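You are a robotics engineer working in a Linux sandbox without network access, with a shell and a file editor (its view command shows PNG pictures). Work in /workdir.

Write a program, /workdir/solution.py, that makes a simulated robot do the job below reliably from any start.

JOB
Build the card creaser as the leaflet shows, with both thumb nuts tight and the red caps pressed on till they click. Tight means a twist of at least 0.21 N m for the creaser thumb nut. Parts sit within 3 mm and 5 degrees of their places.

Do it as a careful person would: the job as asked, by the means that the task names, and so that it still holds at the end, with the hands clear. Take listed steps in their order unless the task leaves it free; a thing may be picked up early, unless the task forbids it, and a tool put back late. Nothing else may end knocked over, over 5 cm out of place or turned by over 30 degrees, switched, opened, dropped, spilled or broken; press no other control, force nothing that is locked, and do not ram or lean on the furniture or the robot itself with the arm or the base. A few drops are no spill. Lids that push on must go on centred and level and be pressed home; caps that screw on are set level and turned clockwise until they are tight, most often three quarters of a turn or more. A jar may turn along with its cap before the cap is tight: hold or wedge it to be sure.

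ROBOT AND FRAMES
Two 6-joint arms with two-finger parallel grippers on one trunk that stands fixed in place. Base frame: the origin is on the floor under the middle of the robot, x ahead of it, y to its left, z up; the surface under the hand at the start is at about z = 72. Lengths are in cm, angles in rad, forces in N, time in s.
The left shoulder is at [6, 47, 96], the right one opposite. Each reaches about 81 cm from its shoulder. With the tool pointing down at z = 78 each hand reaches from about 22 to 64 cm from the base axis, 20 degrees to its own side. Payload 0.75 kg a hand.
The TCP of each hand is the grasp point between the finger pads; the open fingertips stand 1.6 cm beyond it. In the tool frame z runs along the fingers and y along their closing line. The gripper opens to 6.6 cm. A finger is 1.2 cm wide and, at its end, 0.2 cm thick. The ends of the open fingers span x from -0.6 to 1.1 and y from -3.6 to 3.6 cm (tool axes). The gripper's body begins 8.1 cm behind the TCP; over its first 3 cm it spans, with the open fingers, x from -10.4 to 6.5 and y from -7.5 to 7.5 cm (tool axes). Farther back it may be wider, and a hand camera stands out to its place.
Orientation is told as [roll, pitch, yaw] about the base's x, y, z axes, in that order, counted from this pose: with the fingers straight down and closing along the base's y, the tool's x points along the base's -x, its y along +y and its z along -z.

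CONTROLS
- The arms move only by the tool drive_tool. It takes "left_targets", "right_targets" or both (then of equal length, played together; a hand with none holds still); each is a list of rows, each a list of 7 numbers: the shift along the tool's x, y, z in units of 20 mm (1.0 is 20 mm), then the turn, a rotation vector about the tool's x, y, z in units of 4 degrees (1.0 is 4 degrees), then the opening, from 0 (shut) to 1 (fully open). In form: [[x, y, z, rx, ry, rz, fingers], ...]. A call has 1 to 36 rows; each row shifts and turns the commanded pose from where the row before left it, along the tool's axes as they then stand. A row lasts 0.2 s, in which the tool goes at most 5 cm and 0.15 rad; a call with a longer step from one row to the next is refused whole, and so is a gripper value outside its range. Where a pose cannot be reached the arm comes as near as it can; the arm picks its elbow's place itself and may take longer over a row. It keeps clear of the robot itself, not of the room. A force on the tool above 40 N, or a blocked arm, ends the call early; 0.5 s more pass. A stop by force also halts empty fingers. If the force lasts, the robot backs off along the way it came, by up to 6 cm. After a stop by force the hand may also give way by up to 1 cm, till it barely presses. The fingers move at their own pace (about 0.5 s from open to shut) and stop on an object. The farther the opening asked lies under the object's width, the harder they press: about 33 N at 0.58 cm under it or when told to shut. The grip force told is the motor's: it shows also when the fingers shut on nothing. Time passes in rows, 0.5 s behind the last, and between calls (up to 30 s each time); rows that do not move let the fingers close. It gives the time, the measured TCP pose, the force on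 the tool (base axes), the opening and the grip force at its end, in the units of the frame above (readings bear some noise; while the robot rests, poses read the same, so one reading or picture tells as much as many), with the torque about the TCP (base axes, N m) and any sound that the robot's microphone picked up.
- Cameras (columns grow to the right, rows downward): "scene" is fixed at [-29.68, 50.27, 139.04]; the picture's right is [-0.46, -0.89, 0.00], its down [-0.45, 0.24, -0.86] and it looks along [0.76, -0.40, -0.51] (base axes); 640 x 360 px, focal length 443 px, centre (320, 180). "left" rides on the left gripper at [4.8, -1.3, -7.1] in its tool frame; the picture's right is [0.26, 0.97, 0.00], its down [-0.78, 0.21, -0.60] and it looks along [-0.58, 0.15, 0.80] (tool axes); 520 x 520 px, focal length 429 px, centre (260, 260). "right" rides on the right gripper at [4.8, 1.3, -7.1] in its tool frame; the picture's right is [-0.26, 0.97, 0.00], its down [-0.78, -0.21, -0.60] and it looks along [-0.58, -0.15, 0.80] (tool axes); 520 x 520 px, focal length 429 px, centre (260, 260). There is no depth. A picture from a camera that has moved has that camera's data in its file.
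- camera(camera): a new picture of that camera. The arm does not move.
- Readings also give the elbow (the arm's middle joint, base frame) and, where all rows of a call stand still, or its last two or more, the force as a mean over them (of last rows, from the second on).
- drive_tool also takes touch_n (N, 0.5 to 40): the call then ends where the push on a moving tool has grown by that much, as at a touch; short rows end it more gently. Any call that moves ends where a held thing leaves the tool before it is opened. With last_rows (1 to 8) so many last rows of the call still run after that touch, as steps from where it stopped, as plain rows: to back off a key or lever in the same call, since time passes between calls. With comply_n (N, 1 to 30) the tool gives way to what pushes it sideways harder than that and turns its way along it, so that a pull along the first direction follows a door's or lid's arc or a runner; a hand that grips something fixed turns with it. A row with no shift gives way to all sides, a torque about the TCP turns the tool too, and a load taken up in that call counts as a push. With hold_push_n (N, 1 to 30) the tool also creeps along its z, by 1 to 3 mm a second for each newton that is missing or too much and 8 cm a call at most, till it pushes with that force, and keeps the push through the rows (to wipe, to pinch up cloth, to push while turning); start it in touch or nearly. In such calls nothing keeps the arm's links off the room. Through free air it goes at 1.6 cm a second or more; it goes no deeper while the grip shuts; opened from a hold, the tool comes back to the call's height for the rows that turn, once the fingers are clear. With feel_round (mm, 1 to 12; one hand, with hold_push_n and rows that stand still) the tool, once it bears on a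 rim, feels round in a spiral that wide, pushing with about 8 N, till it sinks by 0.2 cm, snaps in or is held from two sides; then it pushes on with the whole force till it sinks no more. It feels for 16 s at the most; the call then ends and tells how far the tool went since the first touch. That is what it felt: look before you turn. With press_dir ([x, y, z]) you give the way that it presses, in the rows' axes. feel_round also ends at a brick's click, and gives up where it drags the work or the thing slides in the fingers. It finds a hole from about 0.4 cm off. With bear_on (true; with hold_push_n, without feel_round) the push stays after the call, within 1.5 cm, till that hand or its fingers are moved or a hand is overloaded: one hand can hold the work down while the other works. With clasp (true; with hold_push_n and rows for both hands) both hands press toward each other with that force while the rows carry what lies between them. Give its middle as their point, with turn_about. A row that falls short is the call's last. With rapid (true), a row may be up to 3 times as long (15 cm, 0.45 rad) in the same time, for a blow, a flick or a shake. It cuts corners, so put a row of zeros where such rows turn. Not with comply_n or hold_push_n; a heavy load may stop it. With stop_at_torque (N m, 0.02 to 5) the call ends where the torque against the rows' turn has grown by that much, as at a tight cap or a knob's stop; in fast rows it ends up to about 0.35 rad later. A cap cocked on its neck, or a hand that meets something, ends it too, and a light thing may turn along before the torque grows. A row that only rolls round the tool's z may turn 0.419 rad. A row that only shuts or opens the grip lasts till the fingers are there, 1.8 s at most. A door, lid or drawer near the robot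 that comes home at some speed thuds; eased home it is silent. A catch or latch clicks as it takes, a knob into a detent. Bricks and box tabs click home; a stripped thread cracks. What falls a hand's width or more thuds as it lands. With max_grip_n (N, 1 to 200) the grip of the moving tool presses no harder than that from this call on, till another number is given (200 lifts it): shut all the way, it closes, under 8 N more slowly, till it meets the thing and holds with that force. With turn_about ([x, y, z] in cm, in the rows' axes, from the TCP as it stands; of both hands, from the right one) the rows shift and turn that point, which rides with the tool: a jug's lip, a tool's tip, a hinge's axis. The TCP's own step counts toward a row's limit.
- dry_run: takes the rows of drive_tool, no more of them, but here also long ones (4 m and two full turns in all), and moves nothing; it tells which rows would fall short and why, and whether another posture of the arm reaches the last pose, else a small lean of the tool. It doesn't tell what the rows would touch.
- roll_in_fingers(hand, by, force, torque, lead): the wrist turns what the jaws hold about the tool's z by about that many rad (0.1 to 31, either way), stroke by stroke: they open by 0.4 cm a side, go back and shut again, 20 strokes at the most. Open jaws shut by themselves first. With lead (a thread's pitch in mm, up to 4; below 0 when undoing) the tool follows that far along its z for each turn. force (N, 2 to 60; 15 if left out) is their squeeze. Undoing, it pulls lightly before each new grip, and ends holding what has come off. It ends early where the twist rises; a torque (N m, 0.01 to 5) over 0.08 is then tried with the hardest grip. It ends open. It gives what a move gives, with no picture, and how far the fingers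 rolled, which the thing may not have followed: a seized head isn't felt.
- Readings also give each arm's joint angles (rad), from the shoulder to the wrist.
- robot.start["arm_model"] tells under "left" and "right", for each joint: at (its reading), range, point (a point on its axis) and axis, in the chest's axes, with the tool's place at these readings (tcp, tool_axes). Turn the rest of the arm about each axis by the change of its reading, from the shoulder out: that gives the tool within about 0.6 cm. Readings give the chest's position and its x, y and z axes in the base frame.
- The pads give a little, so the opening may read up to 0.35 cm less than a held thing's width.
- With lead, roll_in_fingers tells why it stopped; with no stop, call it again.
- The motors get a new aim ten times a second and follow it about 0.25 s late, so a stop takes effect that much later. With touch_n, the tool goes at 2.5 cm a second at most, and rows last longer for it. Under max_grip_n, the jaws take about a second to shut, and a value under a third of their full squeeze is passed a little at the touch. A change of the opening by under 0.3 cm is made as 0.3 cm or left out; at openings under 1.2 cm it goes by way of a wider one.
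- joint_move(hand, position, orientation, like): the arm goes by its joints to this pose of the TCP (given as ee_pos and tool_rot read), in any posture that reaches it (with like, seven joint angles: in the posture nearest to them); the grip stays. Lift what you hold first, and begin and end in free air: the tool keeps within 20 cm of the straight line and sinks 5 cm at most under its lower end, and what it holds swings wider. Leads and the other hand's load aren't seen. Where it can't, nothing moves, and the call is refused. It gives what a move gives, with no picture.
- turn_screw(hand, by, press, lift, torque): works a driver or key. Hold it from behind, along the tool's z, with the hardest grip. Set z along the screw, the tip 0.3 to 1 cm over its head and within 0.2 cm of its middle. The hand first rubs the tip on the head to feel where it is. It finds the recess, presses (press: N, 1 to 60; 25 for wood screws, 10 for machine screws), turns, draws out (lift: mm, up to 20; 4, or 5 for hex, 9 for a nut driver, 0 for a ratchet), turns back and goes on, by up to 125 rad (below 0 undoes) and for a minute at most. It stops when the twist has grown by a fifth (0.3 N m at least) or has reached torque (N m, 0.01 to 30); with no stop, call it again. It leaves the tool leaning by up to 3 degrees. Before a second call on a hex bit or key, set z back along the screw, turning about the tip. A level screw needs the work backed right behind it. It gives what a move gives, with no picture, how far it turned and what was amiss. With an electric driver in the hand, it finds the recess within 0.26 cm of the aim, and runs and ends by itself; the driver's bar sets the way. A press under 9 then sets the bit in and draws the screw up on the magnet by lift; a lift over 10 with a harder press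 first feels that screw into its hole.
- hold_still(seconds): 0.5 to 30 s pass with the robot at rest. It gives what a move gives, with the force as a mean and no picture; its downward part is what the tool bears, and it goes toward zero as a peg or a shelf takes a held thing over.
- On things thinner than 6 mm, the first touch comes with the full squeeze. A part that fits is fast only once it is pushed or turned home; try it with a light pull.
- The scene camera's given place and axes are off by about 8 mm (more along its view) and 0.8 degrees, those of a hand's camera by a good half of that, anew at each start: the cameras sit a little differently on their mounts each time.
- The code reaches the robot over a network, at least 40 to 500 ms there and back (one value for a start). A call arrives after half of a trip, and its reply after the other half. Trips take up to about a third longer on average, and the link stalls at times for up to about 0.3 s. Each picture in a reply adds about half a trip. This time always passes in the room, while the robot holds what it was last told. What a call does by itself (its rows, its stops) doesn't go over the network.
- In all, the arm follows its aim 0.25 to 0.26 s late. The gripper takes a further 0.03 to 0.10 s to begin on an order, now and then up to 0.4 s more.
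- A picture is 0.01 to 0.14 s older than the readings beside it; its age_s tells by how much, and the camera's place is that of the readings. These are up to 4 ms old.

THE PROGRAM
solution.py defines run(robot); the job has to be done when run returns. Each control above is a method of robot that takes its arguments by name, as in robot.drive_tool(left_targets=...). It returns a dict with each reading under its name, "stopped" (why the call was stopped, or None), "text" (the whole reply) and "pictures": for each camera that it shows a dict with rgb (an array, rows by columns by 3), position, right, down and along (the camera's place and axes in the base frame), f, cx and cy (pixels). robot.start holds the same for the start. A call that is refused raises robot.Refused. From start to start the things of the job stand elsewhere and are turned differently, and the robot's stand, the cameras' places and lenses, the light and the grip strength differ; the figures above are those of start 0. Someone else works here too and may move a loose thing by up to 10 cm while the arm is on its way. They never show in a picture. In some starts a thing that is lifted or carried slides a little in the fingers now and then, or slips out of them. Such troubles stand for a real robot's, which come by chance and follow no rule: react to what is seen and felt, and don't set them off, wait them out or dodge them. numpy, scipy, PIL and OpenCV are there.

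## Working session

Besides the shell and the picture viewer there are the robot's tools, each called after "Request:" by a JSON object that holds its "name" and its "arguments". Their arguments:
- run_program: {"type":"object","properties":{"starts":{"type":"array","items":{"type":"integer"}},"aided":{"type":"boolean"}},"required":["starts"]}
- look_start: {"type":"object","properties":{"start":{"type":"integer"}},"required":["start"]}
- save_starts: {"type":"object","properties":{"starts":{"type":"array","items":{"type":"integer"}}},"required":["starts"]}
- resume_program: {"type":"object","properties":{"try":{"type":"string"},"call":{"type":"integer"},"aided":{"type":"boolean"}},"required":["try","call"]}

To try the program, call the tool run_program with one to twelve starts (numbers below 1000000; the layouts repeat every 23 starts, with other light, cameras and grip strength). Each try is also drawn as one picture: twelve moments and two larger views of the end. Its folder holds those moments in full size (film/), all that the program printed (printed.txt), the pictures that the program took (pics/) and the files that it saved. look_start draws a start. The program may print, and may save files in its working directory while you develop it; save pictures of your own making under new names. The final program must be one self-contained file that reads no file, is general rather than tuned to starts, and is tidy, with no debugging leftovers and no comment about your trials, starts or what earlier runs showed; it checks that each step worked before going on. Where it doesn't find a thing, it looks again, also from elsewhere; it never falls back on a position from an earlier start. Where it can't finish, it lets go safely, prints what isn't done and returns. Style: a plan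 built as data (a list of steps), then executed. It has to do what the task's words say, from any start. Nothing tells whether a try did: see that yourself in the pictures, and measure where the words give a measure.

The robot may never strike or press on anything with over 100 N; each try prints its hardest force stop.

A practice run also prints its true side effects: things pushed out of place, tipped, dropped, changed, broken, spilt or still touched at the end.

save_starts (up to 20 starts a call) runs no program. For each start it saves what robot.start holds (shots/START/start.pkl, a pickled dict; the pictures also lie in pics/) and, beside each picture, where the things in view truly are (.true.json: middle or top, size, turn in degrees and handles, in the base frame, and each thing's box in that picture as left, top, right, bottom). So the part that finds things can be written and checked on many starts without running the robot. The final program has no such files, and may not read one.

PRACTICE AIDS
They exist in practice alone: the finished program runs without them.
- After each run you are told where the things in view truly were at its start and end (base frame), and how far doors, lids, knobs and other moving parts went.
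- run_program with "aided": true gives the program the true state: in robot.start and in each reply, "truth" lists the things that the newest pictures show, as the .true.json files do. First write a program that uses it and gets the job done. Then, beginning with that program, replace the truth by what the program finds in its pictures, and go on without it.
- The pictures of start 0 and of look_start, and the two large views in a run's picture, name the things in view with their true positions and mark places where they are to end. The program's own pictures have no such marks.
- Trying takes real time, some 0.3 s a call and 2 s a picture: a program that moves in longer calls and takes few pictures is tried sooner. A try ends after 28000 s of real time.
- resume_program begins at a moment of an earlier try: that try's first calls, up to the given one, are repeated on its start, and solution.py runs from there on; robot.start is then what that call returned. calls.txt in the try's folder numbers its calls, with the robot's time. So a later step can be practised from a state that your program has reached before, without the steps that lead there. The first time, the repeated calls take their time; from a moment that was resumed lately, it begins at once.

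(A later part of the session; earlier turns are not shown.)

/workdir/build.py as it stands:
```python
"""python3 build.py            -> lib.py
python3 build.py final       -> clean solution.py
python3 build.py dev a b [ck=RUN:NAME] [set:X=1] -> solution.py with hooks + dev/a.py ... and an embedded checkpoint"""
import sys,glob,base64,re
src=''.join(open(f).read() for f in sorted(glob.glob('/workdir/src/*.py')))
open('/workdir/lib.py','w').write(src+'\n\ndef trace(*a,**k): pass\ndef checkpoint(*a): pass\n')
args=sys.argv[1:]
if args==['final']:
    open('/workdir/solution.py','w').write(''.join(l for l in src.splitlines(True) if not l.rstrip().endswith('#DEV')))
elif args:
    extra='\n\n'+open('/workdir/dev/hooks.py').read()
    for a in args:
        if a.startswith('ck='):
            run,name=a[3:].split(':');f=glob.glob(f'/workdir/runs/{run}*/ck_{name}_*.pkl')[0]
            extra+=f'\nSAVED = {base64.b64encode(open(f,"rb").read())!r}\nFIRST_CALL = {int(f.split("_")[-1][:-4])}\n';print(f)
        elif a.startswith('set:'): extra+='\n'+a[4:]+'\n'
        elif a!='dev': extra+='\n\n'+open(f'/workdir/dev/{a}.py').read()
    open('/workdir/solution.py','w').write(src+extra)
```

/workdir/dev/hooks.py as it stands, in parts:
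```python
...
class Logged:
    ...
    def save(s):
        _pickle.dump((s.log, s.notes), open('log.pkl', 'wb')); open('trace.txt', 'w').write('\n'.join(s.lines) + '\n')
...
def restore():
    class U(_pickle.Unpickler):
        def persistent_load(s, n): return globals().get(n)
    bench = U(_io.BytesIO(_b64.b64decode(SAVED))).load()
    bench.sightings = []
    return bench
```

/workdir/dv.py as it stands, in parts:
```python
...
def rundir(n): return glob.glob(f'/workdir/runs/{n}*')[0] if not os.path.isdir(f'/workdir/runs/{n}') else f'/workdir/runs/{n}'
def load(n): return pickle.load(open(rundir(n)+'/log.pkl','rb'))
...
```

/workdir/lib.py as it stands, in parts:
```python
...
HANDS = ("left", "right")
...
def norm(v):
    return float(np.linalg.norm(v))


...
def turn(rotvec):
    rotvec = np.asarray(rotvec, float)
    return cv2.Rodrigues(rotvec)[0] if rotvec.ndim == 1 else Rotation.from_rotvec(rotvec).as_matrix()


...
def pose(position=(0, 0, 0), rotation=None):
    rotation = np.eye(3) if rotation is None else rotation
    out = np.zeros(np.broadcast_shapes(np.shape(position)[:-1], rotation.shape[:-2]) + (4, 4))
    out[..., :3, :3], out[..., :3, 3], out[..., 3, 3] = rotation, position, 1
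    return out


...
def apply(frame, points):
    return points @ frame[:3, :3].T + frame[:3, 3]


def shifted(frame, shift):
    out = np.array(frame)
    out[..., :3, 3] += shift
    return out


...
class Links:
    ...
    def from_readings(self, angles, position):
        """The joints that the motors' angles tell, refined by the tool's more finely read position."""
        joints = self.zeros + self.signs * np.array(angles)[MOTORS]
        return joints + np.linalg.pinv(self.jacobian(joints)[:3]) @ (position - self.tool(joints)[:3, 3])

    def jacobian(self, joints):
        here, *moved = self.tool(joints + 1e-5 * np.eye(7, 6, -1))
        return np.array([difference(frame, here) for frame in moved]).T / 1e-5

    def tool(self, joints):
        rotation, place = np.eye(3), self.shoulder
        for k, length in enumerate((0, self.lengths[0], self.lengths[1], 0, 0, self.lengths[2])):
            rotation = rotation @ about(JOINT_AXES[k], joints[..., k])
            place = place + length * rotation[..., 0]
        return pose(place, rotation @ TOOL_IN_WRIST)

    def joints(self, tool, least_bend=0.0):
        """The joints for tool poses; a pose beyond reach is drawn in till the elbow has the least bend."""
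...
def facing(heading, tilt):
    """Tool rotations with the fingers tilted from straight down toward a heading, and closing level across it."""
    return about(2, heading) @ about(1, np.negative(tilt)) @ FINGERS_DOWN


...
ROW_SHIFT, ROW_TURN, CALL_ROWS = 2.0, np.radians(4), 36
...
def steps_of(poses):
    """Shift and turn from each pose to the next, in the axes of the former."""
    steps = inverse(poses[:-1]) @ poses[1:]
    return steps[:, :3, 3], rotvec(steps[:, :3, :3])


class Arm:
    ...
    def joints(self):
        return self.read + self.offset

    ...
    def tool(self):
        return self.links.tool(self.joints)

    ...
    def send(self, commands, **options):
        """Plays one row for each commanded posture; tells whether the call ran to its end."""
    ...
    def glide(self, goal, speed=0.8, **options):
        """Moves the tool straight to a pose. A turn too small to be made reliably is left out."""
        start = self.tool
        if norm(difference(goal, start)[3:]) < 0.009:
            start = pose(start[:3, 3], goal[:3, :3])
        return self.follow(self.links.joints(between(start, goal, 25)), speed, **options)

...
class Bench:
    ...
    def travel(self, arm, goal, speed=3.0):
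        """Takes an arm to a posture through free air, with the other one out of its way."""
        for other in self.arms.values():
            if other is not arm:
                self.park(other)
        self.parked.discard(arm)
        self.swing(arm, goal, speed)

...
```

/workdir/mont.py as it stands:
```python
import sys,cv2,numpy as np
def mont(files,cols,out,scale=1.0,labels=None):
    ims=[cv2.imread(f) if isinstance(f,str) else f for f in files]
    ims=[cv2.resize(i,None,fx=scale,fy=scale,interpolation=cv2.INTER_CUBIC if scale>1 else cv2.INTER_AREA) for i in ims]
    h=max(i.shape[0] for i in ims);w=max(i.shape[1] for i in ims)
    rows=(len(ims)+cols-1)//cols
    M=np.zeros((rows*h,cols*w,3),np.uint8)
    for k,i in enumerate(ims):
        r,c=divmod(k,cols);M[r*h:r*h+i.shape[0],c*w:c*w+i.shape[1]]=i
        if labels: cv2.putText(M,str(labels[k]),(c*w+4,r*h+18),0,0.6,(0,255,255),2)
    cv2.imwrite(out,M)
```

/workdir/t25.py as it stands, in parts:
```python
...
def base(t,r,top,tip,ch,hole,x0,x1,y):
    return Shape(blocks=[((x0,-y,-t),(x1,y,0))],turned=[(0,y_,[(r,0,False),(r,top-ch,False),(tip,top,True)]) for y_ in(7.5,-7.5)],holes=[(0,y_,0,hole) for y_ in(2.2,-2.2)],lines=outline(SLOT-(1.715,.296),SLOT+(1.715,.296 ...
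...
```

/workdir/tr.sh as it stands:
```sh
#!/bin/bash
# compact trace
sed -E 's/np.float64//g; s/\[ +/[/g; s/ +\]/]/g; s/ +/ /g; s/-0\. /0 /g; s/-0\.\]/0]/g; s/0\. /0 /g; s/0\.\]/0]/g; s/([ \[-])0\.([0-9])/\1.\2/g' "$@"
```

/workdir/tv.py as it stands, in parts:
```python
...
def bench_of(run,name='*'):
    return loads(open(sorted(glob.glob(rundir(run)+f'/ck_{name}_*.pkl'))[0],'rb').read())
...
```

```bash
cd /workdir && echo 7; ./tr.sh runs/028_start7/trace.txt | grep -E '==|setback|!|search' | cut -c1-140; echo 22;  ./tr.sh runs/028_start22/trace.txt | tail -22 | cut -c1-140; for s in 4 9; do echo $s; ./tr.sh runs/028_start$s/trace.txt | grep -E 'setback|!|search' | cut -c1-140; ./tr.sh runs/028_start$s/trace.txt | sed -n '/== bridge/,$p' | cut -c1-140; done
```

```text
7
81 156s == left axle .07 right 10.30 1
108 220s == right axle .01 right .52 1
146 301s == ring of layer 1 1.10 right .59 1
171 356s == wheel of layer 1 1.66 left 10.39 1
199 425s == ring of layer 2 1.16 left 9.93 1
228 508s == wheel of layer 2 1.20 left 19.83 1
254 570s == ring of layer 3 1.07 right 20.30 1
296 670s == wheel of layer 3 .21 left 10.81 1
323 732s == ring of layer 4 .83 left 19.93 1
348 783s == wheel of layer 4 .71 left 19.59 1
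377 848s == ring of layer 5 .99 left 22.40 1
385 865s ! drive_tool None [('left hand out of reach, approached as far as the arm can', "row 3 (row 3: the arm would meet the robot's body;
386 867s ! drive_tool None [('left hand out of reach, approached as far as the arm can', "row 6 (row 6: the arm would meet the robot's body;
387 868s ! drive_tool None [('left hand out of reach, approached as far as the arm can', "row 4 (row 4: the arm would meet the robot's body;
388 870s ! drive_tool None [('left hand out of reach, approached as far as the arm can', "row 4 (row 4: the arm would meet the robot's body;
389 871s ! drive_tool None [('left hand out of reach, approached as far as the arm can', "row 5 (row 5: the arm would meet the robot's body;
390 873s setback the ring isn't in the fingers
399 889s search ring [((0.86), array([26.68, 17.12, 73.49]))]
399 889s == ring of layer 5 1.04 left 24.51 1
407 909s ! drive_tool None [('left hand out of reach, approached as far as the arm can', "row 3 (row 3: the arm would meet the robot's body;
408 910s ! drive_tool None [('left hand out of reach, approached as far as the arm can', "row 5 (row 5: the arm would meet the robot's body;
409 912s ! drive_tool None [('left hand out of reach, approached as far as the arm can', "row 4 (row 4: the arm would meet the robot's body;
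410 914s ! drive_tool None [('left hand out of reach, approached as far as the arm can', "row 5 (row 5: the arm would meet the robot's body;
411 915s ! drive_tool None [('left hand out of reach, approached as far as the arm can', "row 5 (row 5: the arm would meet the robot's body;
412 916s setback the ring isn't in the fingers
421 933s search ring [((0.87), array([26.67, 17.13, 73.48]))]
421 933s == ring of layer 5 1.03 left 24.11 1
429 952s ! drive_tool None [('left hand out of reach, approached as far as the arm can', "row 2 (row 2: the arm would meet the robot's body;
430 954s ! drive_tool None [('left hand out of reach, approached as far as the arm can', "row 5 (row 5: the arm would meet the robot's body;
431 956s ! drive_tool None [('left hand out of reach, approached as far as the arm can', "row 5 (row 5: the arm would meet the robot's body;
432 957s ! drive_tool None [('left hand out of reach, approached as far as the arm can', "row 4 (row 4: the arm would meet the robot's body;
433 958s ! drive_tool None [('left hand out of reach, approached as far as the arm can', "row 4 (row 4: the arm would meet the robot's body;
434 960s setback the ring isn't in the fingers
443 976s search ring [((0.88), array([26.67, 17.11, 73.45]))]
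443 976s == ring of layer 5 1.01 left 23.57 1
451 996s ! drive_tool None [('left hand out of reach, approached as far as the arm can', "row 2 (row 2: the arm would meet the robot's body;
452 997s ! drive_tool None [('left hand out of reach, approached as far as the arm can', "row 4 (row 4: the arm would meet the robot's body;
453 999s ! drive_tool None [('left hand out of reach, approached as far as the arm can', "row 5 (row 5: the arm would meet the robot's body;
454 1000s ! drive_tool None [('left hand out of reach, approached as far as the arm can', "row 5 (row 5: the arm would meet the robot's body
455 1002s ! drive_tool None [('left hand out of reach, approached as far as the arm can', "row 6 (row 6: the arm would meet the robot's body
456 1004s setback the ring isn't in the fingers
465 1020s search ring [((0.87), array([26.68, 17.13, 73.47]))]
465 1020s == ring of layer 5 1.03 left 24.46 1
473 1040s ! drive_tool None [('left hand out of reach, approached as far as the arm can', "row 3 (row 3: the arm would meet the robot's body
474 1042s ! drive_tool None [('left hand out of reach, approached as far as the arm can', "row 5 (row 5: the arm would meet the robot's body
475 1044s ! drive_tool None [('left hand out of reach, approached as far as the arm can', "row 6 (row 6: the arm would meet the robot's body
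476 1045s ! drive_tool None [('left hand out of reach, approached as far as the arm can', "row 5 (row 5: the arm would meet the robot's body
477 1047s ! drive_tool None [('left hand out of reach, approached as far as the arm can', "row 6 (row 6: the arm would meet the robot's body
478 1048s setback the ring isn't in the fingers
487 1064s search ring [((0.88), array([26.67, 17.13, 73.5]))]
487 1064s == ring of layer 5 1.02 left 24.04 1
495 1084s ! drive_tool None [('left hand out of reach, approached as far as the arm can', "row 2 (row 2: the arm would meet the robot's body
496 1086s ! drive_tool None [('left hand out of reach, approached as far as the arm can', "row 5 (row 5: the arm would meet the robot's body
497 1087s ! drive_tool None [('left hand out of reach, approached as far as the arm can', "row 4 (row 4: the arm would meet the robot's body
498 1089s ! drive_tool None [('left hand out of reach, approached as far as the arm can', "row 4 (row 4: the arm would meet the robot's body
499 1090s ! drive_tool None [('left hand out of reach, approached as far as the arm can', "row 5 (row 5: the arm would meet the robot's body
500 1092s setback the ring isn't in the fingers
509 1108s search ring [((0.88), array([26.68, 17.12, 73.46]))]
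509 1108s == ring of layer 5 1.04 left 24.64 1
517 1127s ! drive_tool None [('left hand out of reach, approached as far as the arm can', "row 2 (row 2: the arm would meet the robot's body
518 1129s ! drive_tool None [('left hand out of reach, approached as far as the arm can', "row 5 (row 5: the arm would meet the robot's body
519 1131s ! drive_tool None [('left hand out of reach, approached as far as the arm can', "row 5 (row 5: the arm would meet the robot's body
520 1133s ! drive_tool None [('left hand out of reach, approached as far as the arm can', "row 7 (row 7: the arm would meet the robot's body
521 1134s ! drive_tool None [('left hand out of reach, approached as far as the arm can', "row 6 (row 6: the arm would meet the robot's body
522 1136s setback the ring isn't in the fingers
531 1152s search ring [((0.89), array([26.67, 17.13, 73.47]))]
531 1152s == ring of layer 5 1.01 left 23.57 1
539 1172s ! drive_tool None [('left hand out of reach, approached as far as the arm can', "row 2 (row 2: the arm would meet the robot's body
540 1173s ! drive_tool None [('left hand out of reach, approached as far as the arm can', "row 5 (row 5: the arm would meet the robot's body
541 1175s ! drive_tool None [('left hand out of reach, approached as far as the arm can', "row 7 (row 7: the arm would meet the robot's body
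542 1177s ! drive_tool None [('left hand out of reach, approached as far as the arm can', "row 6 (row 6: the arm would meet the robot's body
543 1179s ! drive_tool None [('left hand out of reach, approached as far as the arm can', "row 5 (row 5: the arm would meet the robot's body
544 1180s setback the ring isn't in the fingers
544 1180s setback the ring isn't in the fingers
22
199 449s setback the left arm found no free way
199 449s == ring of layer 2 1.08 left 37.40 1
202 456s examine ring .76 [.03 .01 0 0 0 0]
203 460s ! drive_tool None [('left hand out of reach, approached as far as the arm can', "row 13 (row 13: the arm would meet the robot's bod
203 460s setback the left arm found no free way
203 460s == ring of layer 2 1.07 left 37.34 1
206 467s examine ring .75 [-.02 -.01 .02 0 0 0]
207 471s ! drive_tool None [('left hand out of reach, approached as far as the arm can', "row 13 (row 13: the arm would meet the robot's bod
207 471s setback the left arm found no free way
207 471s == ring of layer 2 1.08 left 37.46 1
210 478s examine ring .74 [-.02 0 -.02 0 0 0]
211 481s ! drive_tool None [('left hand out of reach, approached as far as the arm can', "row 12 (row 12: the arm would meet the robot's bod
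211 481s setback the left arm found no free way
211 481s == ring of layer 2 1.07 left 37.29 1
214 489s examine ring .78 [0 0 -.02 -.01 0 0]
215 492s ! drive_tool None [('left hand out of reach, approached as far as the arm can', "row 13 (row 13: the arm would meet the robot's bod
215 492s setback the left arm found no free way
215 492s == ring of layer 2 1.07 left 37.16 1
218 499s examine ring .74 [.03 -.01 0 .01 0 .01]
219 503s ! drive_tool None [('left hand out of reach, approached as far as the arm can', "row 13 (row 13: the arm would meet the robot's bod
219 503s setback the left arm found no free way
219 503s setback the left arm found no free way
4
501 1148s == bridge 1.25 right 30.13 1
504 1153s examine bridge 1.02 [.06 -.08 0 0 -.01 0]
507 1157s examine bridge 1.00 [.04 -.01 -.03 0 0 0]
511 1166s at pick [-.08 .06 -.02 -.01 0 .01] [-1.7 -.2 -.8]
512 1167s gripped 3.34 33.10 [-.1 .06 -.01 -.01 0 .01]
515 1172s held 3.34 .90 366 [.03 .07 -.01 -.01 0 .01]
515 1172s seat .52 2.74 .00 .00 29.31
518 1177s held 3.34 .90 367 [.01 0 -.02 -.01 0 0]
518 1177s creaser .95 46 [.2 -.01 .01 0 0 .01]
524 1194s push 0 [.1 .01 .25] [.21 .18 .03 .01 -.01 -.02] [-2.4 -2.2 2.5]
528 1206s push 1 [-.03 -.05 .18] [.07 .13 .02 .01 0 -.02] [-4.3 -6.8 7.3]
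531 1211s held 3.34 .91 365 [.01 0 -.01 0 .01 0]
531 1211s creaser .81 94 [.17 -.03 .01 0 0 .01]
532 1217s push 2 [.03 .05 .36] [.28 .24 .02 -.01 -.01 -.02] [-2.5 -4.9 5.8]
535 1228s push 3 [.07 -.01 .39] [-.07 .07 0 -.02 .01 0] [-2.6 -5. 4.8]
541 1247s push 4 [.01 -.09 .21] [.17 -.08 .01 .01 .02 -.02] [-1.6 -2.1 3.8]
544 1252s held 3.34 .90 366 [-.01 0 0 0 .01 0]
544 1252s creaser .80 81 [.15 -.03 .01 0 0 0]
547 1260s push 5 [-.05 .02 .32] [.17 .22 .04 0 -.02 0] [-4. -5.9 8.1]
553 1275s push 6 [-.08 -.03 .24] [-.17 .02 -.61 .01 .02 -.01] [-1.8 -3.1 2.7]
554 1278s lowered [.09 .25 2.01 .02 0 0] [-9.3 -20.6 22.6]
558 1284s creaser .40 195 [.23 .17 -.03 0 0 .01]
558 1284s check .50 225 [-.16 -.06 .07 -.01 0 -.02]
9
428 1056s setback the ring can't be put anywhere as it is held
544 1347s == bridge .78 right 19.93 1
548 1359s examine bridge 1.02 [-.04 -.03 -.03 0 -.03 0]
551 1364s examine bridge .98 [.01 -.02 .03 0 .03 0]
554 1372s at pick [-.08 -.01 -.01 0 0 -.01] [1. .2 -1.6]
555 1374s gripped 3.35 30.00 [.05 -.01 .06 0 0 -.01]
558 1379s held 3.35 .88 388 [.06 .08 .02 0 0 0]
558 1379s seat .21 2.74 .00 .00 19.94
561 1385s held 3.35 .88 389 [0 0 -.01 -.01 0 0]
561 1385s creaser .71 60 [.02 .03 0 0 0 0]
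567 1401s push 0 [.1 -.11 .1] [.13 .03 -.03 0 -.02 .01] [-4.1 -5.4 6.2]
569 1410s push 1 [.05 .01 .36] [.09 .05 -.04 0 -.01 0] [-4.1 -5.7 8.3]
572 1416s held 3.35 .88 389 [0 0 0 0 0 0]
572 1416s creaser .65 96 [.01 .03 .01 0 0 0]
577 1428s push 2 [.22 .01 .39] [.4 .06 -.01 0 .02 -.01] [-5.3 -5.2 6.]
583 1444s push 3 [-.08 -.01 .33] [-.08 .25 .01 .01 0 0] [-4.9 -5. 6.3]
589 1459s push 4 [-.02 -.09 .12] [.05 -.06 -.63 0 .02 -.01] [-2.9 -3.1 1.5]
590 1462s lowered [.09 .22 1.89 .01 -.01 .01] [-11. -15.7 27.5]
594 1468s creaser .29 237 [.13 .06 .03 0 0 .01]
594 1468s check .39 228 [-.2 0 .12 0 -.01 -.01]
```

```bash
cd /workdir && cat > t41.py <<'E'
from tv import *
for run in ('028_start7','028_start22'):
    L,_=load(run)
    r=[l[2] for l in L if any('reach' in k for k in l[2])][0]
    print([r[k] for k in r if 'reach' in k],r['left_ee_pos'],r['left_tool_rot'])
run='028_start9';L,_=load(run);b=bench_of(run,'0');i0=int(glob.glob(rundir(run)+'/ck_0_*')[0].split('_')[-1][:-4])
for h in HANDS:
    a=b.arms[h];cmd=a.links.tool(a.command);E=[];T=[];G=[]
    for name,k,r in L[i0+1:]:
        if name=='drive_tool' and h+'_targets' in k:
            for row in np.array(k[h+'_targets']): cmd=cmd@pose(row[:3]*2,turn(row[3:6]*ROW_TURN))
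            q=a.links.from_readings(r[h+'_joint angles'],r[h+'_ee_pos'])
            if r['stopped']: cmd=a.links.tool(q);continue
            J=a.links.jacobian(q);tau=J.T@np.r_[np.array(r[h+'_contact_force'])/100,r[h+'_torque']]
            E.append(a.links.joints(cmd)-q);T.append(-tau)
    E,T=np.array(E),np.array(T)
    for j in range(6):
        p=np.polyfit(E[:,j],T[:,j],1);print(h,j,'K',p.round(2),'corr',np.corrcoef(E[:,j],T[:,j])[0,1].round(2),'err range',np.percentile(E[:,j],(2,98,100)),'resid',(T[:,j]-np.polyval(p,E[:,j])).std().round(2))
E
python3 t41.py; python3 - <<'E'
import cv2,glob
from mont import mont
f=lambda r:sorted(glob.glob(f'/workdir/runs/028_start{r}/pics/*.png'),key=lambda f:int(f.split('/')[-1].split('_')[0]))
mont([f(4)[-4],f(4)[-1],f(9)[-1]],3,'/workdir/v/a.png')
E
```

```text
["row 3 (row 3: the arm would meet the robot's body; short by 0.5 cm and 0.0 rad)"] [24.79, 17.44, 78.34] [-0.204, 0.326, 2.918]
["row 11 (row 11: the arm would meet the robot's body; short by 1.1 cm and 0.052 rad)"] [26.05, 5.22, 79.54] [-0.066, 0.447, -3.062]
left 0 K [15.22  0.03] corr 0.13 err range [-0.009  0.006  0.007] resid 0.36
left 1 K [40.3   0.33] corr 0.58 err range [-0.037  0.006  0.008] resid 0.73
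left 2 K [35.7  -0.66] corr 0.31 err range [-0.006  0.031  0.036] resid 0.99
left 3 K [-0.24 -0.01] corr -0.02 err range [-0.01   0.019  0.025] resid 0.11
left 4 K [22.36 -0.07] corr 0.2 err range [-0.017  0.014  0.016] resid 0.73
left 5 K [0.73 0.  ] corr 0.13 err range [-0.017  0.007  0.014] resid 0.03
right 0 K [11.39 -0.  ] corr 0.09 err range [-0.006  0.005  0.009] resid 0.32
right 1 K [53.03  0.43] corr 0.61 err range [-0.038  0.013  0.039] resid 1.06
right 2 K [66.26 -0.48] corr 0.42 err range [-0.007  0.022  0.03 ] resid 1.0
right 3 K [3.01 0.  ] corr 0.16 err range [-0.015  0.011  0.012] resid 0.11
right 4 K [46.41  0.37] corr 0.33 err range [-0.021  0.003  0.006] resid 0.79
right 5 K [0.67 0.  ] corr 0.12 err range [-0.01   0.014  0.031] resid 0.03
```

View /workdir/v/a.png

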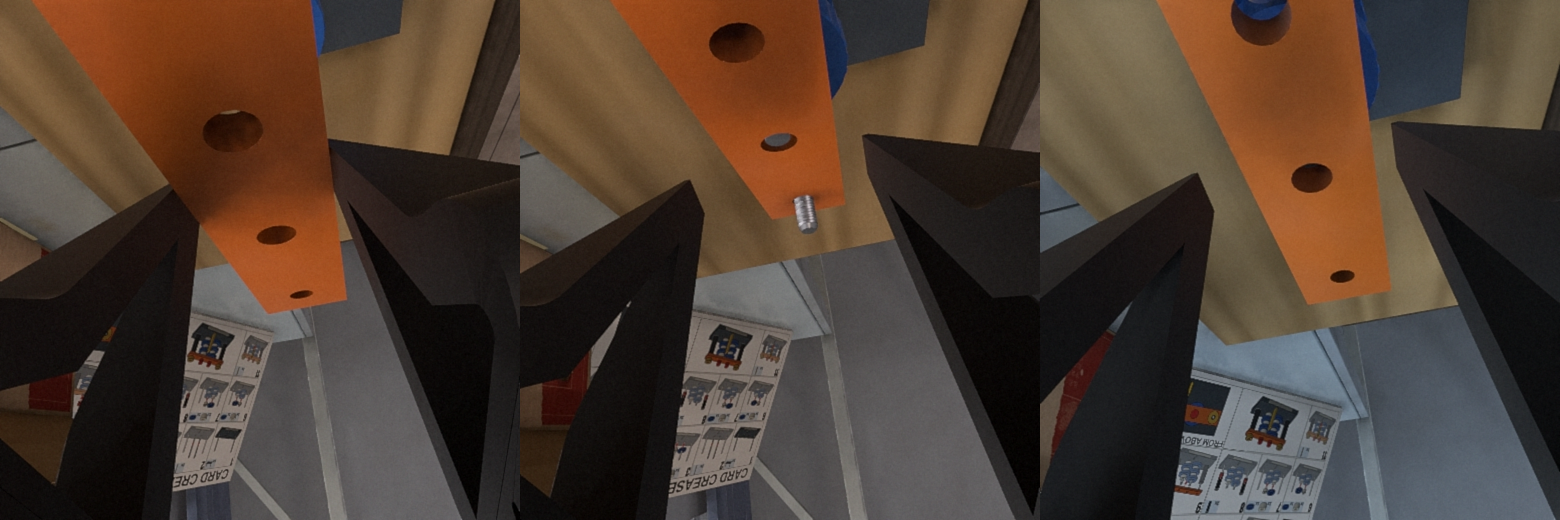

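```bash
cd /workdir && cat > t42.py <<'E'
from tv import *
E={j:[] for j in range(6)}
for run in ('028_start9','028_start4','028_start7'):
  L,_=load(run);b=bench_of(run,'0');i0=int(glob.glob(rundir(run)+'/ck_0_*')[0].split('_')[-1][:-4])
  for h in HANDS:
    a=b.arms[h];cmd=a.links.tool(a.command);last=None
    for name,k,r in L[i0+1:]:
        if name=='drive_tool' and h+'_targets' in k:
            before=cmd
            for row in np.array(k[h+'_targets']): cmd=cmd@pose(row[:3]*2,turn(row[3:6]*ROW_TURN))
            q=a.links.from_readings(r[h+'_joint angles'],r[h+'_ee_pos'])
            if r['stopped'] or any('reach' in x for x in r): cmd=a.links.tool(q);last=None;continue
            J=a.links.jacobian(q);tau=-J.T@np.r_[np.array(r[h+'_contact_force'])/100,r[h+'_torque']];e=a.links.joints(cmd)-q
            if last is not None and norm((cmd-before)[:3,3])<4:
                for j in range(6): E[j].append((e[j]-last[0][j],tau[j]-last[1][j]))
            last=e,tau
  seen={}
  for i,(name,k,r) in enumerate(L):
    tr=r.get('truth') or [];tr=tr.get('things',[]) if isinstance(tr,dict) else tr
    for t in tr:
        if t['name']=='steel axle' and t['centre'][0]<b.base[0,3]+2: 
            l=seen.setdefault(t['centre'][1]>b.base[1,3],[])
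            if not l or l[-1][1]!=t['tilt']: l.append((i,t['tilt']))
  print(run,seen)
for j in range(6):
    x,y=np.array(E[j]).T;m=np.abs(x)>0.008;print(j,m.sum(),'K',round(x[m]@y[m]/(x[m]@x[m]),1),'corr',np.corrcoef(x,y)[0,1].round(2))
E
python3 t42.py
cat > dev/x7.py <<'E'
def run(robot):
    robot = Logged(robot)
    try:
        b = restore()
        arm = b.arms['left']
        for x, y in ((4, 0), (8, 0), (12, 0), (14, 0), (16, 0), (18, 0), (20, 0), (14, 20), (18, 20), (20, 35), (22, 40)):
            way = np.array([arm.tool] + [pose((x, y, z), facing(-np.pi / 2 * (y < 30), 0)) for z in (110, 96, 92, 90, 88, 86, 84, 82, 80, 78, 76, 74)])
            s, t = steps_of(way)
            r = robot.dry_run(left_targets=np.c_[s / 2, t / ROW_TURN, np.zeros(len(s))].tolist())
            print(x, y, r['text'][:230].replace("the arm would meet the robot's body", 'B').replace('\n', ' '))
    except Exception:
        _tb.print_exc(limit=-3)
    finally:
        robot.save()
E
python3 build.py dev x7 ck=026_start7:0
```

```text
028_start9 {np.True_: [(98, 1), (102, 0), (104, 1), (105, 0), (106, 2), (110, 1), (111, 2), (112, 1), (126, 0), (239, 1), (240, 0), (250, 1), (251, 3), (252, 0), (356, 2), (383, 1), (384, 4), (385, 3), (485, 4), (486, 1), (490, 3)], np.False_: [(145, 1), (152, 0), (154, 1), (165, 0), (166, 1), (167, 0), (168, 1), (173, 0), (199, 1), (200, 0), (204, 1), (205, 0), (210, 1), (211, 2), (212, 0), (300, 1), (301, 0), (328, 1), (329, 0), (411, 3), (412, 2), (460, 1)]}
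028_start4 {np.True_: [(96, 2), (99, 1), (101, 3), (103, 0), (188, 2), (189, 0), (213, 1), (214, 2), (215, 0), (290, 1), (313, 2), (314, 1), (320, 4), (321, 3), (441, 5), (442, 1), (443, 0), (444, 1), (533, 0)], np.False_: [(119, 1), (124, 0), (125, 1), (127, 0), (128, 1), (129, 0), (130, 1), (134, 0), (159, 1), (160, 0), (240, 1), (241, 3), (242, 0), (265, 3), (266, 2), (344, 0), (345, 2), (346, 1), (370, 2), (371, 1), (373, 2), (374, 1), (378, 2), (382, 4), (383, 2), (387, 3), (388, 2), (395, 3), (396, 2), (405, 3), (406, 2), (413, 3), (414, 6), (415, 1)]}
028_start7 {np.True_: [(95, 1), (104, 3), (105, 0), (194, 1), (195, 2), (196, 1), (224, 2), (225, 0), (316, 2), (317, 1), (318, 0), (319, 1), (343, 0), (344, 1)], np.False_: [(123, 1), (127, 0), (128, 1), (129, 2), (137, 0), (138, 1), (142, 3), (143, 0), (166, 1), (167, 2), (168, 0), (250, 3), (251, 2), (274, 1), (278, 0), (283, 2), (284, 1), (292, 3), (293, 2), (372, 0), (373, 2)]}
0 3 K 95.8 corr 0.12
1 204 K 69.0 corr 0.66
2 77 K 95.7 corr 0.46
3 53 K 12.3 corr 0.22
4 107 K 29.9 corr 0.21
5 48 K 1.1 corr 0.12
/workdir/runs/026_start7/ck_0_81.pkl
```

Request:
{"name": "resume_program", "arguments": {"try": "026_start7", "call": 81}}

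```text
start 7: the program ran to its end; ended at 155 s after 11 calls; force stops 0; side effects: none; picture: runs/029_start7/film.png
truly, at the start (base frame, cm): steel axle middle [51.0, -21.5, 79.0], turned -90.0 degrees; steel axle middle [51.0, -27.5, 79.0], turned -90.0 degrees; creasing wheel middle [48.4, 25.3, 73.9], turned 92.0 degrees; spacer ring middle [54.4, 23.3, 73.9], turned 107.0 degrees; creasing wheel middle [34.0, 26.1, 73.9], turned 93.0 degrees; spacer ring middle [26.7, 17.2, 73.4], turned 80.0 degrees; creasing wheel middle [41.9, 12.1, 73.9], turned -10.0 degrees; spacer ring middle [29.3, 1.3, 73.9], turned 39.0 degrees; creasing wheel middle [41.5, 30.0, 73.9], turned -90.0 degrees; spacer ring middle [56.4, -9.5, 73.9], turned -64.0 degrees; creasing wheel middle [41.5, 21.5, 73.9], turned -90.0 degrees; spacer ring middle [55.3, 17.9, 73.9], turned 155.0 degrees; post sleeve middle [28.9, -9.4, 76.8], turned -30.0 degrees; post sleeve middle [28.0, -26.1, 76.8], turned -166.0 degrees; bridge plate middle [55.9, 1.1, 73.7], turned 140.0 degrees; feed guide middle [51.0, -34.0, 77.8], turned -90.0 degrees
truly, at the end (base frame, cm): steel axle middle [51.0, -21.5, 79.0], turned -90.0 degrees; steel axle middle [51.0, -27.5, 79.0], turned -90.0 degrees; creasing wheel middle [48.4, 25.3, 73.9], turned 92.0 degrees; spacer ring middle [54.4, 23.3, 73.9], turned 107.0 degrees; creasing wheel middle [34.0, 26.1, 73.9], turned 93.0 degrees; spacer ring middle [26.7, 17.2, 73.4], turned 80.0 degrees; creasing wheel middle [41.9, 12.1, 73.9], turned -10.0 degrees; spacer ring middle [29.3, 1.3, 73.9], turned 39.0 degrees; creasing wheel middle [41.5, 30.0, 73.9], turned -90.0 degrees; spacer ring middle [56.4, -9.5, 73.9],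 turned -64.0 degrees; creasing wheel middle [41.5, 21.5, 73.9], turned -90.0 degrees; spacer ring middle [55.3, 17.9, 73.9], turned 155.0 degrees; post sleeve middle [28.9, -9.4, 76.8], turned -30.0 degrees; post sleeve middle [28.0, -26.1, 76.8], turned -166.0 degrees; bridge plate middle [55.9, 1.1, 73.7], turned 140.0 degrees; feed guide middle [51.0, -34.0, 77.8], turned -90.0 degrees
4 0 left hand would fall short: row 8, 9, 10, 11, 12 (row 8: B; short by 1.1 cm and 0.0 rad; no clear posture reaches the last pose from here)
8 0 left hand would fall short: row 8, 9, 10, 11, 12 (row 8: B; short by 1.2 cm and 0.0 rad; no clear posture reaches the last pose from here)
12 0 left hand would fall short: row 8, 9, 10, 11, 12 (row 8: B; short by 1.3 cm and 0.0 rad; no clear posture reaches the last pose from here)
14 0 left hand would fall short: row 8, 9, 10, 11, 12 (row 8: B; short by 1.3 cm and 0.0 rad; no clear posture reaches the last pose from here)
16 0 left hand would fall short: row 8, 9, 10, 11, 12 (row 8: B; short by 1.2 cm and 0.0 rad; no clear posture reaches the last pose from here)
18 0 left hand would fall short: row 8, 9, 10, 11, 12 (row 8: B; short by 1.2 cm and 0.0 rad; no clear posture reaches the last pose from here)
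20 0 left hand would fall short: row 8, 9, 10, 11, 12 (row 8: B; short by 1.3 cm and 0.0 rad; no clear posture reaches the last pose from here)
14 20 left hand would fall short: row 8, 9, 10, 11, 12 (row 8: B; short by 1.8 cm and 0.0 rad; no clear posture reaches the last pose from here)
18 20 left hand would fall short: row 8, 9, 10, 11, 12 (row 8: B; short by 1.8 cm and 0.0 rad; no clear posture reaches the last pose from here)
20 35 left hand would fall short: row 9, 10, 11, 12 (row 9: B; short by 1.3 cm and 0.0 rad; no clear posture reaches the last pose from here; it does with the tool turned by [0.0, 0.524, -0.017] rad abo
22 40 left hand would fall short: row 12 (row 12: B; short by 1.7 cm and 0.0 rad; no clear posture reaches the last pose from here; it does with the tool turned by [-0.367, 0.367, 0.0] rad about the bas
```

```bash
cd /workdir
cat > dev/x8.py <<'E'
def run(robot):
    robot = Logged(robot)
    try:
        b = restore()
        arm = b.arms['left']; arm.opening = 0.0
        p = apply(b.base, np.array([-4.0, 5.0, 0]))
        tool = pose(p + 1.6 * Z, facing(-0.9, 0.0))
        b.travel(arm, arm.links.joints(shifted(tool, 5 * Z)))
        arm.glide(shifted(tool, 0.3 * Z)); arm.glide(shifted(tool, -0.2 * Z), 0.2)
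        q0, c0, J = arm.read, arm.command, arm.links.jacobian(arm.joints)
        K = np.array([80, 80, 80, 30, 30, 10.])
        for F in [(0, 0, -10), (0, 0, -20), (0, 0, -30), (6, 0, -30), (-6, 0, -30), (0, 6, -30), (0, -6, -30), (0, 0, -30), (0, 0, -20), (0, 0, -10), (0, 0, 0)]:
            c = c0 + J[:3].T @ np.array(F) / 100 / K
            arm.send(np.vstack([np.linspace(arm.command, c, 6)[1:], c, c, c]))
            r = arm.reply; tau = -J.T @ np.r_[arm.force / 100, r['left_torque']]
            print(F, arm.force, 'moved', J[:3] @ (arm.read - q0), 'e', (arm.command - arm.read) * 1e3, 'tau', tau, r['stopped'] or '')
    except Exception:
        _tb.print_exc(limit=-3)
    finally:
        robot.save()
E
python3 build.py dev x8 ck=026_start7:0
```

```text
/workdir/runs/026_start7/ck_0_81.pkl
```

Request:
{"name": "resume_program", "arguments": {"try": "026_start7", "call": 81}}

```text
start 7: the program ran to its end; ended at 184 s after 14 calls; force stops 10, the hardest at 65 N; side effects: cr base is still touched; picture: runs/030_start7/film.png
truly, at the start (base frame, cm): steel axle middle [51.0, -21.5, 79.0], turned -90.0 degrees; steel axle middle [51.0, -27.5, 79.0], turned -90.0 degrees; creasing wheel middle [48.4, 25.3, 73.9], turned 92.0 degrees; spacer ring middle [54.4, 23.3, 73.9], turned 107.0 degrees; creasing wheel middle [34.0, 26.1, 73.9], turned 93.0 degrees; spacer ring middle [26.7, 17.2, 73.4], turned 80.0 degrees; creasing wheel middle [41.9, 12.1, 73.9], turned -10.0 degrees; spacer ring middle [29.3, 1.3, 73.9], turned 39.0 degrees; creasing wheel middle [41.5, 30.0, 73.9], turned -90.0 degrees; spacer ring middle [56.4, -9.5, 73.9], turned -64.0 degrees; creasing wheel middle [41.5, 21.5, 73.9], turned -90.0 degrees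; spacer ring middle [55.3, 17.9, 73.9], turned 155.0 degrees; post sleeve middle [28.9, -9.4, 76.8], turned -30.0 degrees; post sleeve middle [28.0, -26.1, 76.8], turned -166.0 degrees; bridge plate middle [55.9, 1.1, 73.7], turned 140.0 degrees; feed guide middle [51.0, -34.0, 77.8], turned -90.0 degrees
truly, at the end (base frame, cm): steel axle middle [51.0, -21.5, 79.0], turned -90.0 degrees; steel axle middle [51.0, -27.5, 79.0], turned -90.0 degrees; creasing wheel middle [48.4, 25.3, 73.9], turned 92.0 degrees; spacer ring middle [54.4, 23.3, 73.9], turned 107.0 degrees; creasing wheel middle [34.0, 26.1, 73.9], turned 93.0 degrees; creasing wheel middle [41.9, 12.1, 73.9], turned -10.0 degrees; spacer ring middle [29.3, 1.3, 73.9], turned 39.0 degrees; creasing wheel middle [41.5, 30.0, 73.9], turned -90.0 degrees; spacer ring middle [56.4, -9.5, 73.9], turned -64.0 degrees; creasing wheel middle [41.5, 21.5, 73.9], turned -90.0 degrees; spacer ring middle [55.3, 17.9, 73.9], turned 155.0 degrees; post sleeve middle [28.9, -9.4, 76.8], turned -30.0 degrees; post sleeve middle [28.0, -26.1, 76.8], turned -166.0 degrees; bridge plate middle [55.9, 1.1, 73.7], turned 140.0 degrees; feed guide middle [51.0, -34.0, 77.8], turned -90.0 degrees; creaser thumb nut middle [35.6, -35.8, 74.0], turned 98.0 degrees
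5 (left hand): the force on the tool passed its limit at 47 N (the readings are from after the stop); the commanded pose is now the measured one
(0, 0, -30) [0.1 0.3 2.7] moved [ 0.1   0.24 -0.12] e [0. 0. 0. 0. 0. 0.] tau [-0.17  1.46  0.69 -0.19 -0.02  0.03] stopped in row 4 (left hand): the force on the tool passed its limit at 46 N (the readings are from after the stop); the commanded pose is now the measured one
(6, 0, -30) [-2.   2.3  3.1] moved [ 0.23  0.21 -0.16] e [0. 0. 0. 0. 0. 0.] tau [ 0.09  1.52  0.26 -0.16 -0.2   0.1 ] stopped in row 4 (left hand): the force on the tool passed its limit at 57 N (the readings are from after the stop); the commanded pose is now the measured one
(-6, 0, -30) [-0.2 -1.5  1.8] moved [ 0.09  0.4  -0.19] e [0. 0. 0. 0. 0. 0.] tau [0.54 1.1  0.76 0.05 0.12 0.01] stopped in row 4 (left hand): the force on the tool passed its limit at 59 N (the readings are from after the stop); the commanded pose is now the measured one
(0, 6, -30) [-0.4  0.2  1.9] moved [ 0.17  0.6  -0.25] e [0. 0. 0. 0. 0. 0.] tau [ 0.14  0.87  0.29 -0.12 -0.18 -0.02] stopped in row 4 (left hand): the force on the tool passed its limit at 65 N (the readings are from after the stop); the commanded pose is now the measured one
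(0, -6, -30) [ 2.1 -4.3  0.7] moved [ 0.22  0.38 -0.23] e [0. 0. 0. 0. 0. 0.] tau [ 0.28  1.28  1.73 -0.03  0.95  0.09] stopped in row 4 (left hand): the force on the tool passed its limit at 47 N (the readings are from after the stop); the commanded pose is now the measured one
(0, 0, -30) [-0.3 -0.4  2.2] moved [ 0.2   0.48 -0.24] e [0. 0. 0. 0. 0. 0.] tau [ 0.19  1.25  0.67 -0.06  0.05  0.07] stopped in row 4 (left hand): the force on the tool passed its limit at 51 N (the readings are from after the stop); the commanded pose is now the measured one
(0, 0, -20) [-0.4 -0.2  1.2] moved [ 0.17  0.47 -0.22] e [0. 0. 0. 0. 0. 0.] tau [0.19 0.69 0.35 0.   0.03 0.05] stopped in row 5 (left hand): the force on the tool passed its limit at 53 N (the readings are from after the stop); the commanded pose is now the measured one
(0, 0, -10) [-0.1 -1.1  2.4] moved [ 0.06  0.27 -0.13] e [0. 0. 0. 0. 0. 0.] tau [0.32 1.6  1.05 0.05 0.29 0.06] stopped in row 7 (left hand): the force on the tool passed its limit at 40 N (the readings are from after the stop); the commanded pose is now the measured one
(0, 0, 0) [ 0.9  0.8 10.9] moved [ 0.    0.09 -0.02] e [ -5.1   19.67  13.91 -13.03  -4.33 -16.23] tau [-0.57  5.82  2.81 -0.69 -0.14 -0.1 ]
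```

```bash
cd /workdir && python3 - <<'E'
s=open('dev/x8.py').read()
s=s.replace('[80, 80, 80, 30, 30, 10.]','[400, 400, 400, 120, 120, 60.]').replace("r['stopped'] or '')","bool(r['stopped']))").replace('(0, 0, -30)','(0, 0, -25)').replace(', -30)',', -25)').replace('(0, 0, -10), (0, 0, -20), (0, 0, -25), (6','(0, 0, 0), (0, 0, -8), (0, 0, -16), (0, 0, -25), (6').replace("(0, 0, -20), (0, 0, -10), (0, 0, 0)]","(0, 0, -10)]")
open('dev/x8.py','w').write(s)
E
python3 build.py dev x8 ck=026_start7:0
```

```text
/workdir/runs/026_start7/ck_0_81.pkl
```

Request:
{"name": "resume_program", "arguments": {"try": "026_start7", "call": 81}}

```text
start 7: the program ran to its end; ended at 189 s after 13 calls; force stops 0; side effects: cr base is still touched; picture: runs/031_start7/film.png
truly, at the start (base frame, cm): steel axle middle [51.0, -21.5, 79.0], turned -90.0 degrees; steel axle middle [51.0, -27.5, 79.0], turned -90.0 degrees; creasing wheel middle [48.4, 25.3, 73.9], turned 92.0 degrees; spacer ring middle [54.4, 23.3, 73.9], turned 107.0 degrees; creasing wheel middle [34.0, 26.1, 73.9], turned 93.0 degrees; spacer ring middle [26.7, 17.2, 73.4], turned 80.0 degrees; creasing wheel middle [41.9, 12.1, 73.9], turned -10.0 degrees; spacer ring middle [29.3, 1.3, 73.9], turned 39.0 degrees; creasing wheel middle [41.5, 30.0, 73.9], turned -90.0 degrees; spacer ring middle [56.4, -9.5, 73.9], turned -64.0 degrees; creasing wheel middle [41.5, 21.5, 73.9], turned -90.0 degrees; spacer ring middle [55.3, 17.9, 73.9], turned 155.0 degrees; post sleeve middle [28.9, -9.4, 76.8], turned -30.0 degrees; post sleeve middle [28.0, -26.1, 76.8], turned -166.0 degrees; bridge plate middle [55.9, 1.1, 73.7], turned 140.0 degrees; feed guide middle [51.0, -34.0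, 77.8], turned -90.0 degrees
truly, at the end (base frame, cm): steel axle middle [51.0, -21.5, 79.0], turned -90.0 degrees; steel axle middle [51.0, -27.5, 79.0], turned -90.0 degrees; creasing wheel middle [48.4, 25.3, 73.9], turned 92.0 degrees; spacer ring middle [54.4, 23.3, 73.9], turned 107.0 degrees; creasing wheel middle [34.0, 26.1, 73.9], turned 93.0 degrees; creasing wheel middle [41.9, 12.1, 73.9], turned -10.0 degrees; spacer ring middle [29.3, 1.3, 73.9], turned 39.0 degrees; creasing wheel middle [41.5, 30.0, 73.9], turned -90.0 degrees; spacer ring middle [56.4, -9.5, 73.9], turned -64.0 degrees; creasing wheel middle [41.5, 21.5, 73.9], turned -90.0 degrees; spacer ring middle [55.3, 17.9, 73.9], turned 155.0 degrees; post sleeve middle [28.9, -9.4, 76.8], turned -30.0 degrees; post sleeve middle [28.0, -26.1, 76.8], turned -166.0 degrees; bridge plate middle [55.9, 1.1, 73.7], turned 140.0 degrees; feed guide middle [51.0, -34.0, 77.8], turned -90.0 degrees; creaser thumb nut middle [35.6, -35.8, 74.0], turned 98.0 degrees
(0, 0, 0) [-0.2  1.8 12.7] moved [ 0.01 -0.01  0.  ] e [-6.   16.77 20.39 -7.66 -7.83 -4.23] tau [-0.46  6.71  3.01 -0.59 -0.24 -0.01] False
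(0, 0, -8) [-3.1  5.  17.4] moved [ 0.04 -0.   -0.01] e [-5.9  26.64 27.83 -9.62 -9.19  0.77] tau [-0.15  8.67  3.1  -0.67 -0.89  0.01] False
(0, 0, -16) [ 1.5 -0.5 24. ] moved [ 0.09 -0.01 -0.02] e [ -5.37  38.54  31.21 -13.1   -4.46   5.77] tau [-0.61 13.34  6.93 -1.14  0.24  0.06] False
(0, 0, -25) [ 3.9 -4.6 28.4] moved [ 0.1   0.01 -0.03] e [ -5.17  54.12  30.62 -15.01   2.89  -1.23] tau [-0.34 16.24  9.26 -1.24  0.78 -0.04] False
(6, 0, -25) [-2.9  3.  25.6] moved [ 0.11  0.02 -0.02] e [  2.62  51.8   29.38 -11.24  -4.55  -2.23] tau [ 0.42 13.26  5.69 -0.79 -0.76 -0.04] False
(-6, 0, -25) [ 6.9 -7.3 29.3] moved [ 0.1   0.05 -0.03] e [-11.19  56.48  31.53 -26.18   9.18  -6.23] tau [-0.71 17.33 10.64 -1.53  1.42 -0.2 ] False
(0, 6, -25) [ 2.3 -2.6 29.2] moved [ 0.04  0.15 -0.03] e [  0.21  57.6   32.49 -13.72   6.66 -18.23] tau [-0.12 16.37  8.83 -1.41  0.45 -0.15] False
(0, -6, -25) [ 1.7 -0.7 30.5] moved [ 0.12  0.02 -0.05] e [ -8.96  51.76  25.51 -23.79  -3.43  -4.23] tau [-0.54 17.02  8.87 -1.51  0.37 -0.04] False
(0, 0, -25) [ 4.4 -3.8 29.6] moved [ 0.11  0.02 -0.05] e [ -4.2   54.19  29.43 -18.7    4.7   -2.23] tau [-0.77 17.02  9.67 -1.42  0.9  -0.08] False
(0, 0, -10) [-1.7  4.3 18.8] moved [ 0.08  0.06 -0.03] e [ -4.7   31.58  24.18 -16.88  -4.24  -2.23] tau [-0.5   9.62  3.86 -0.98 -0.69 -0.06] False
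```

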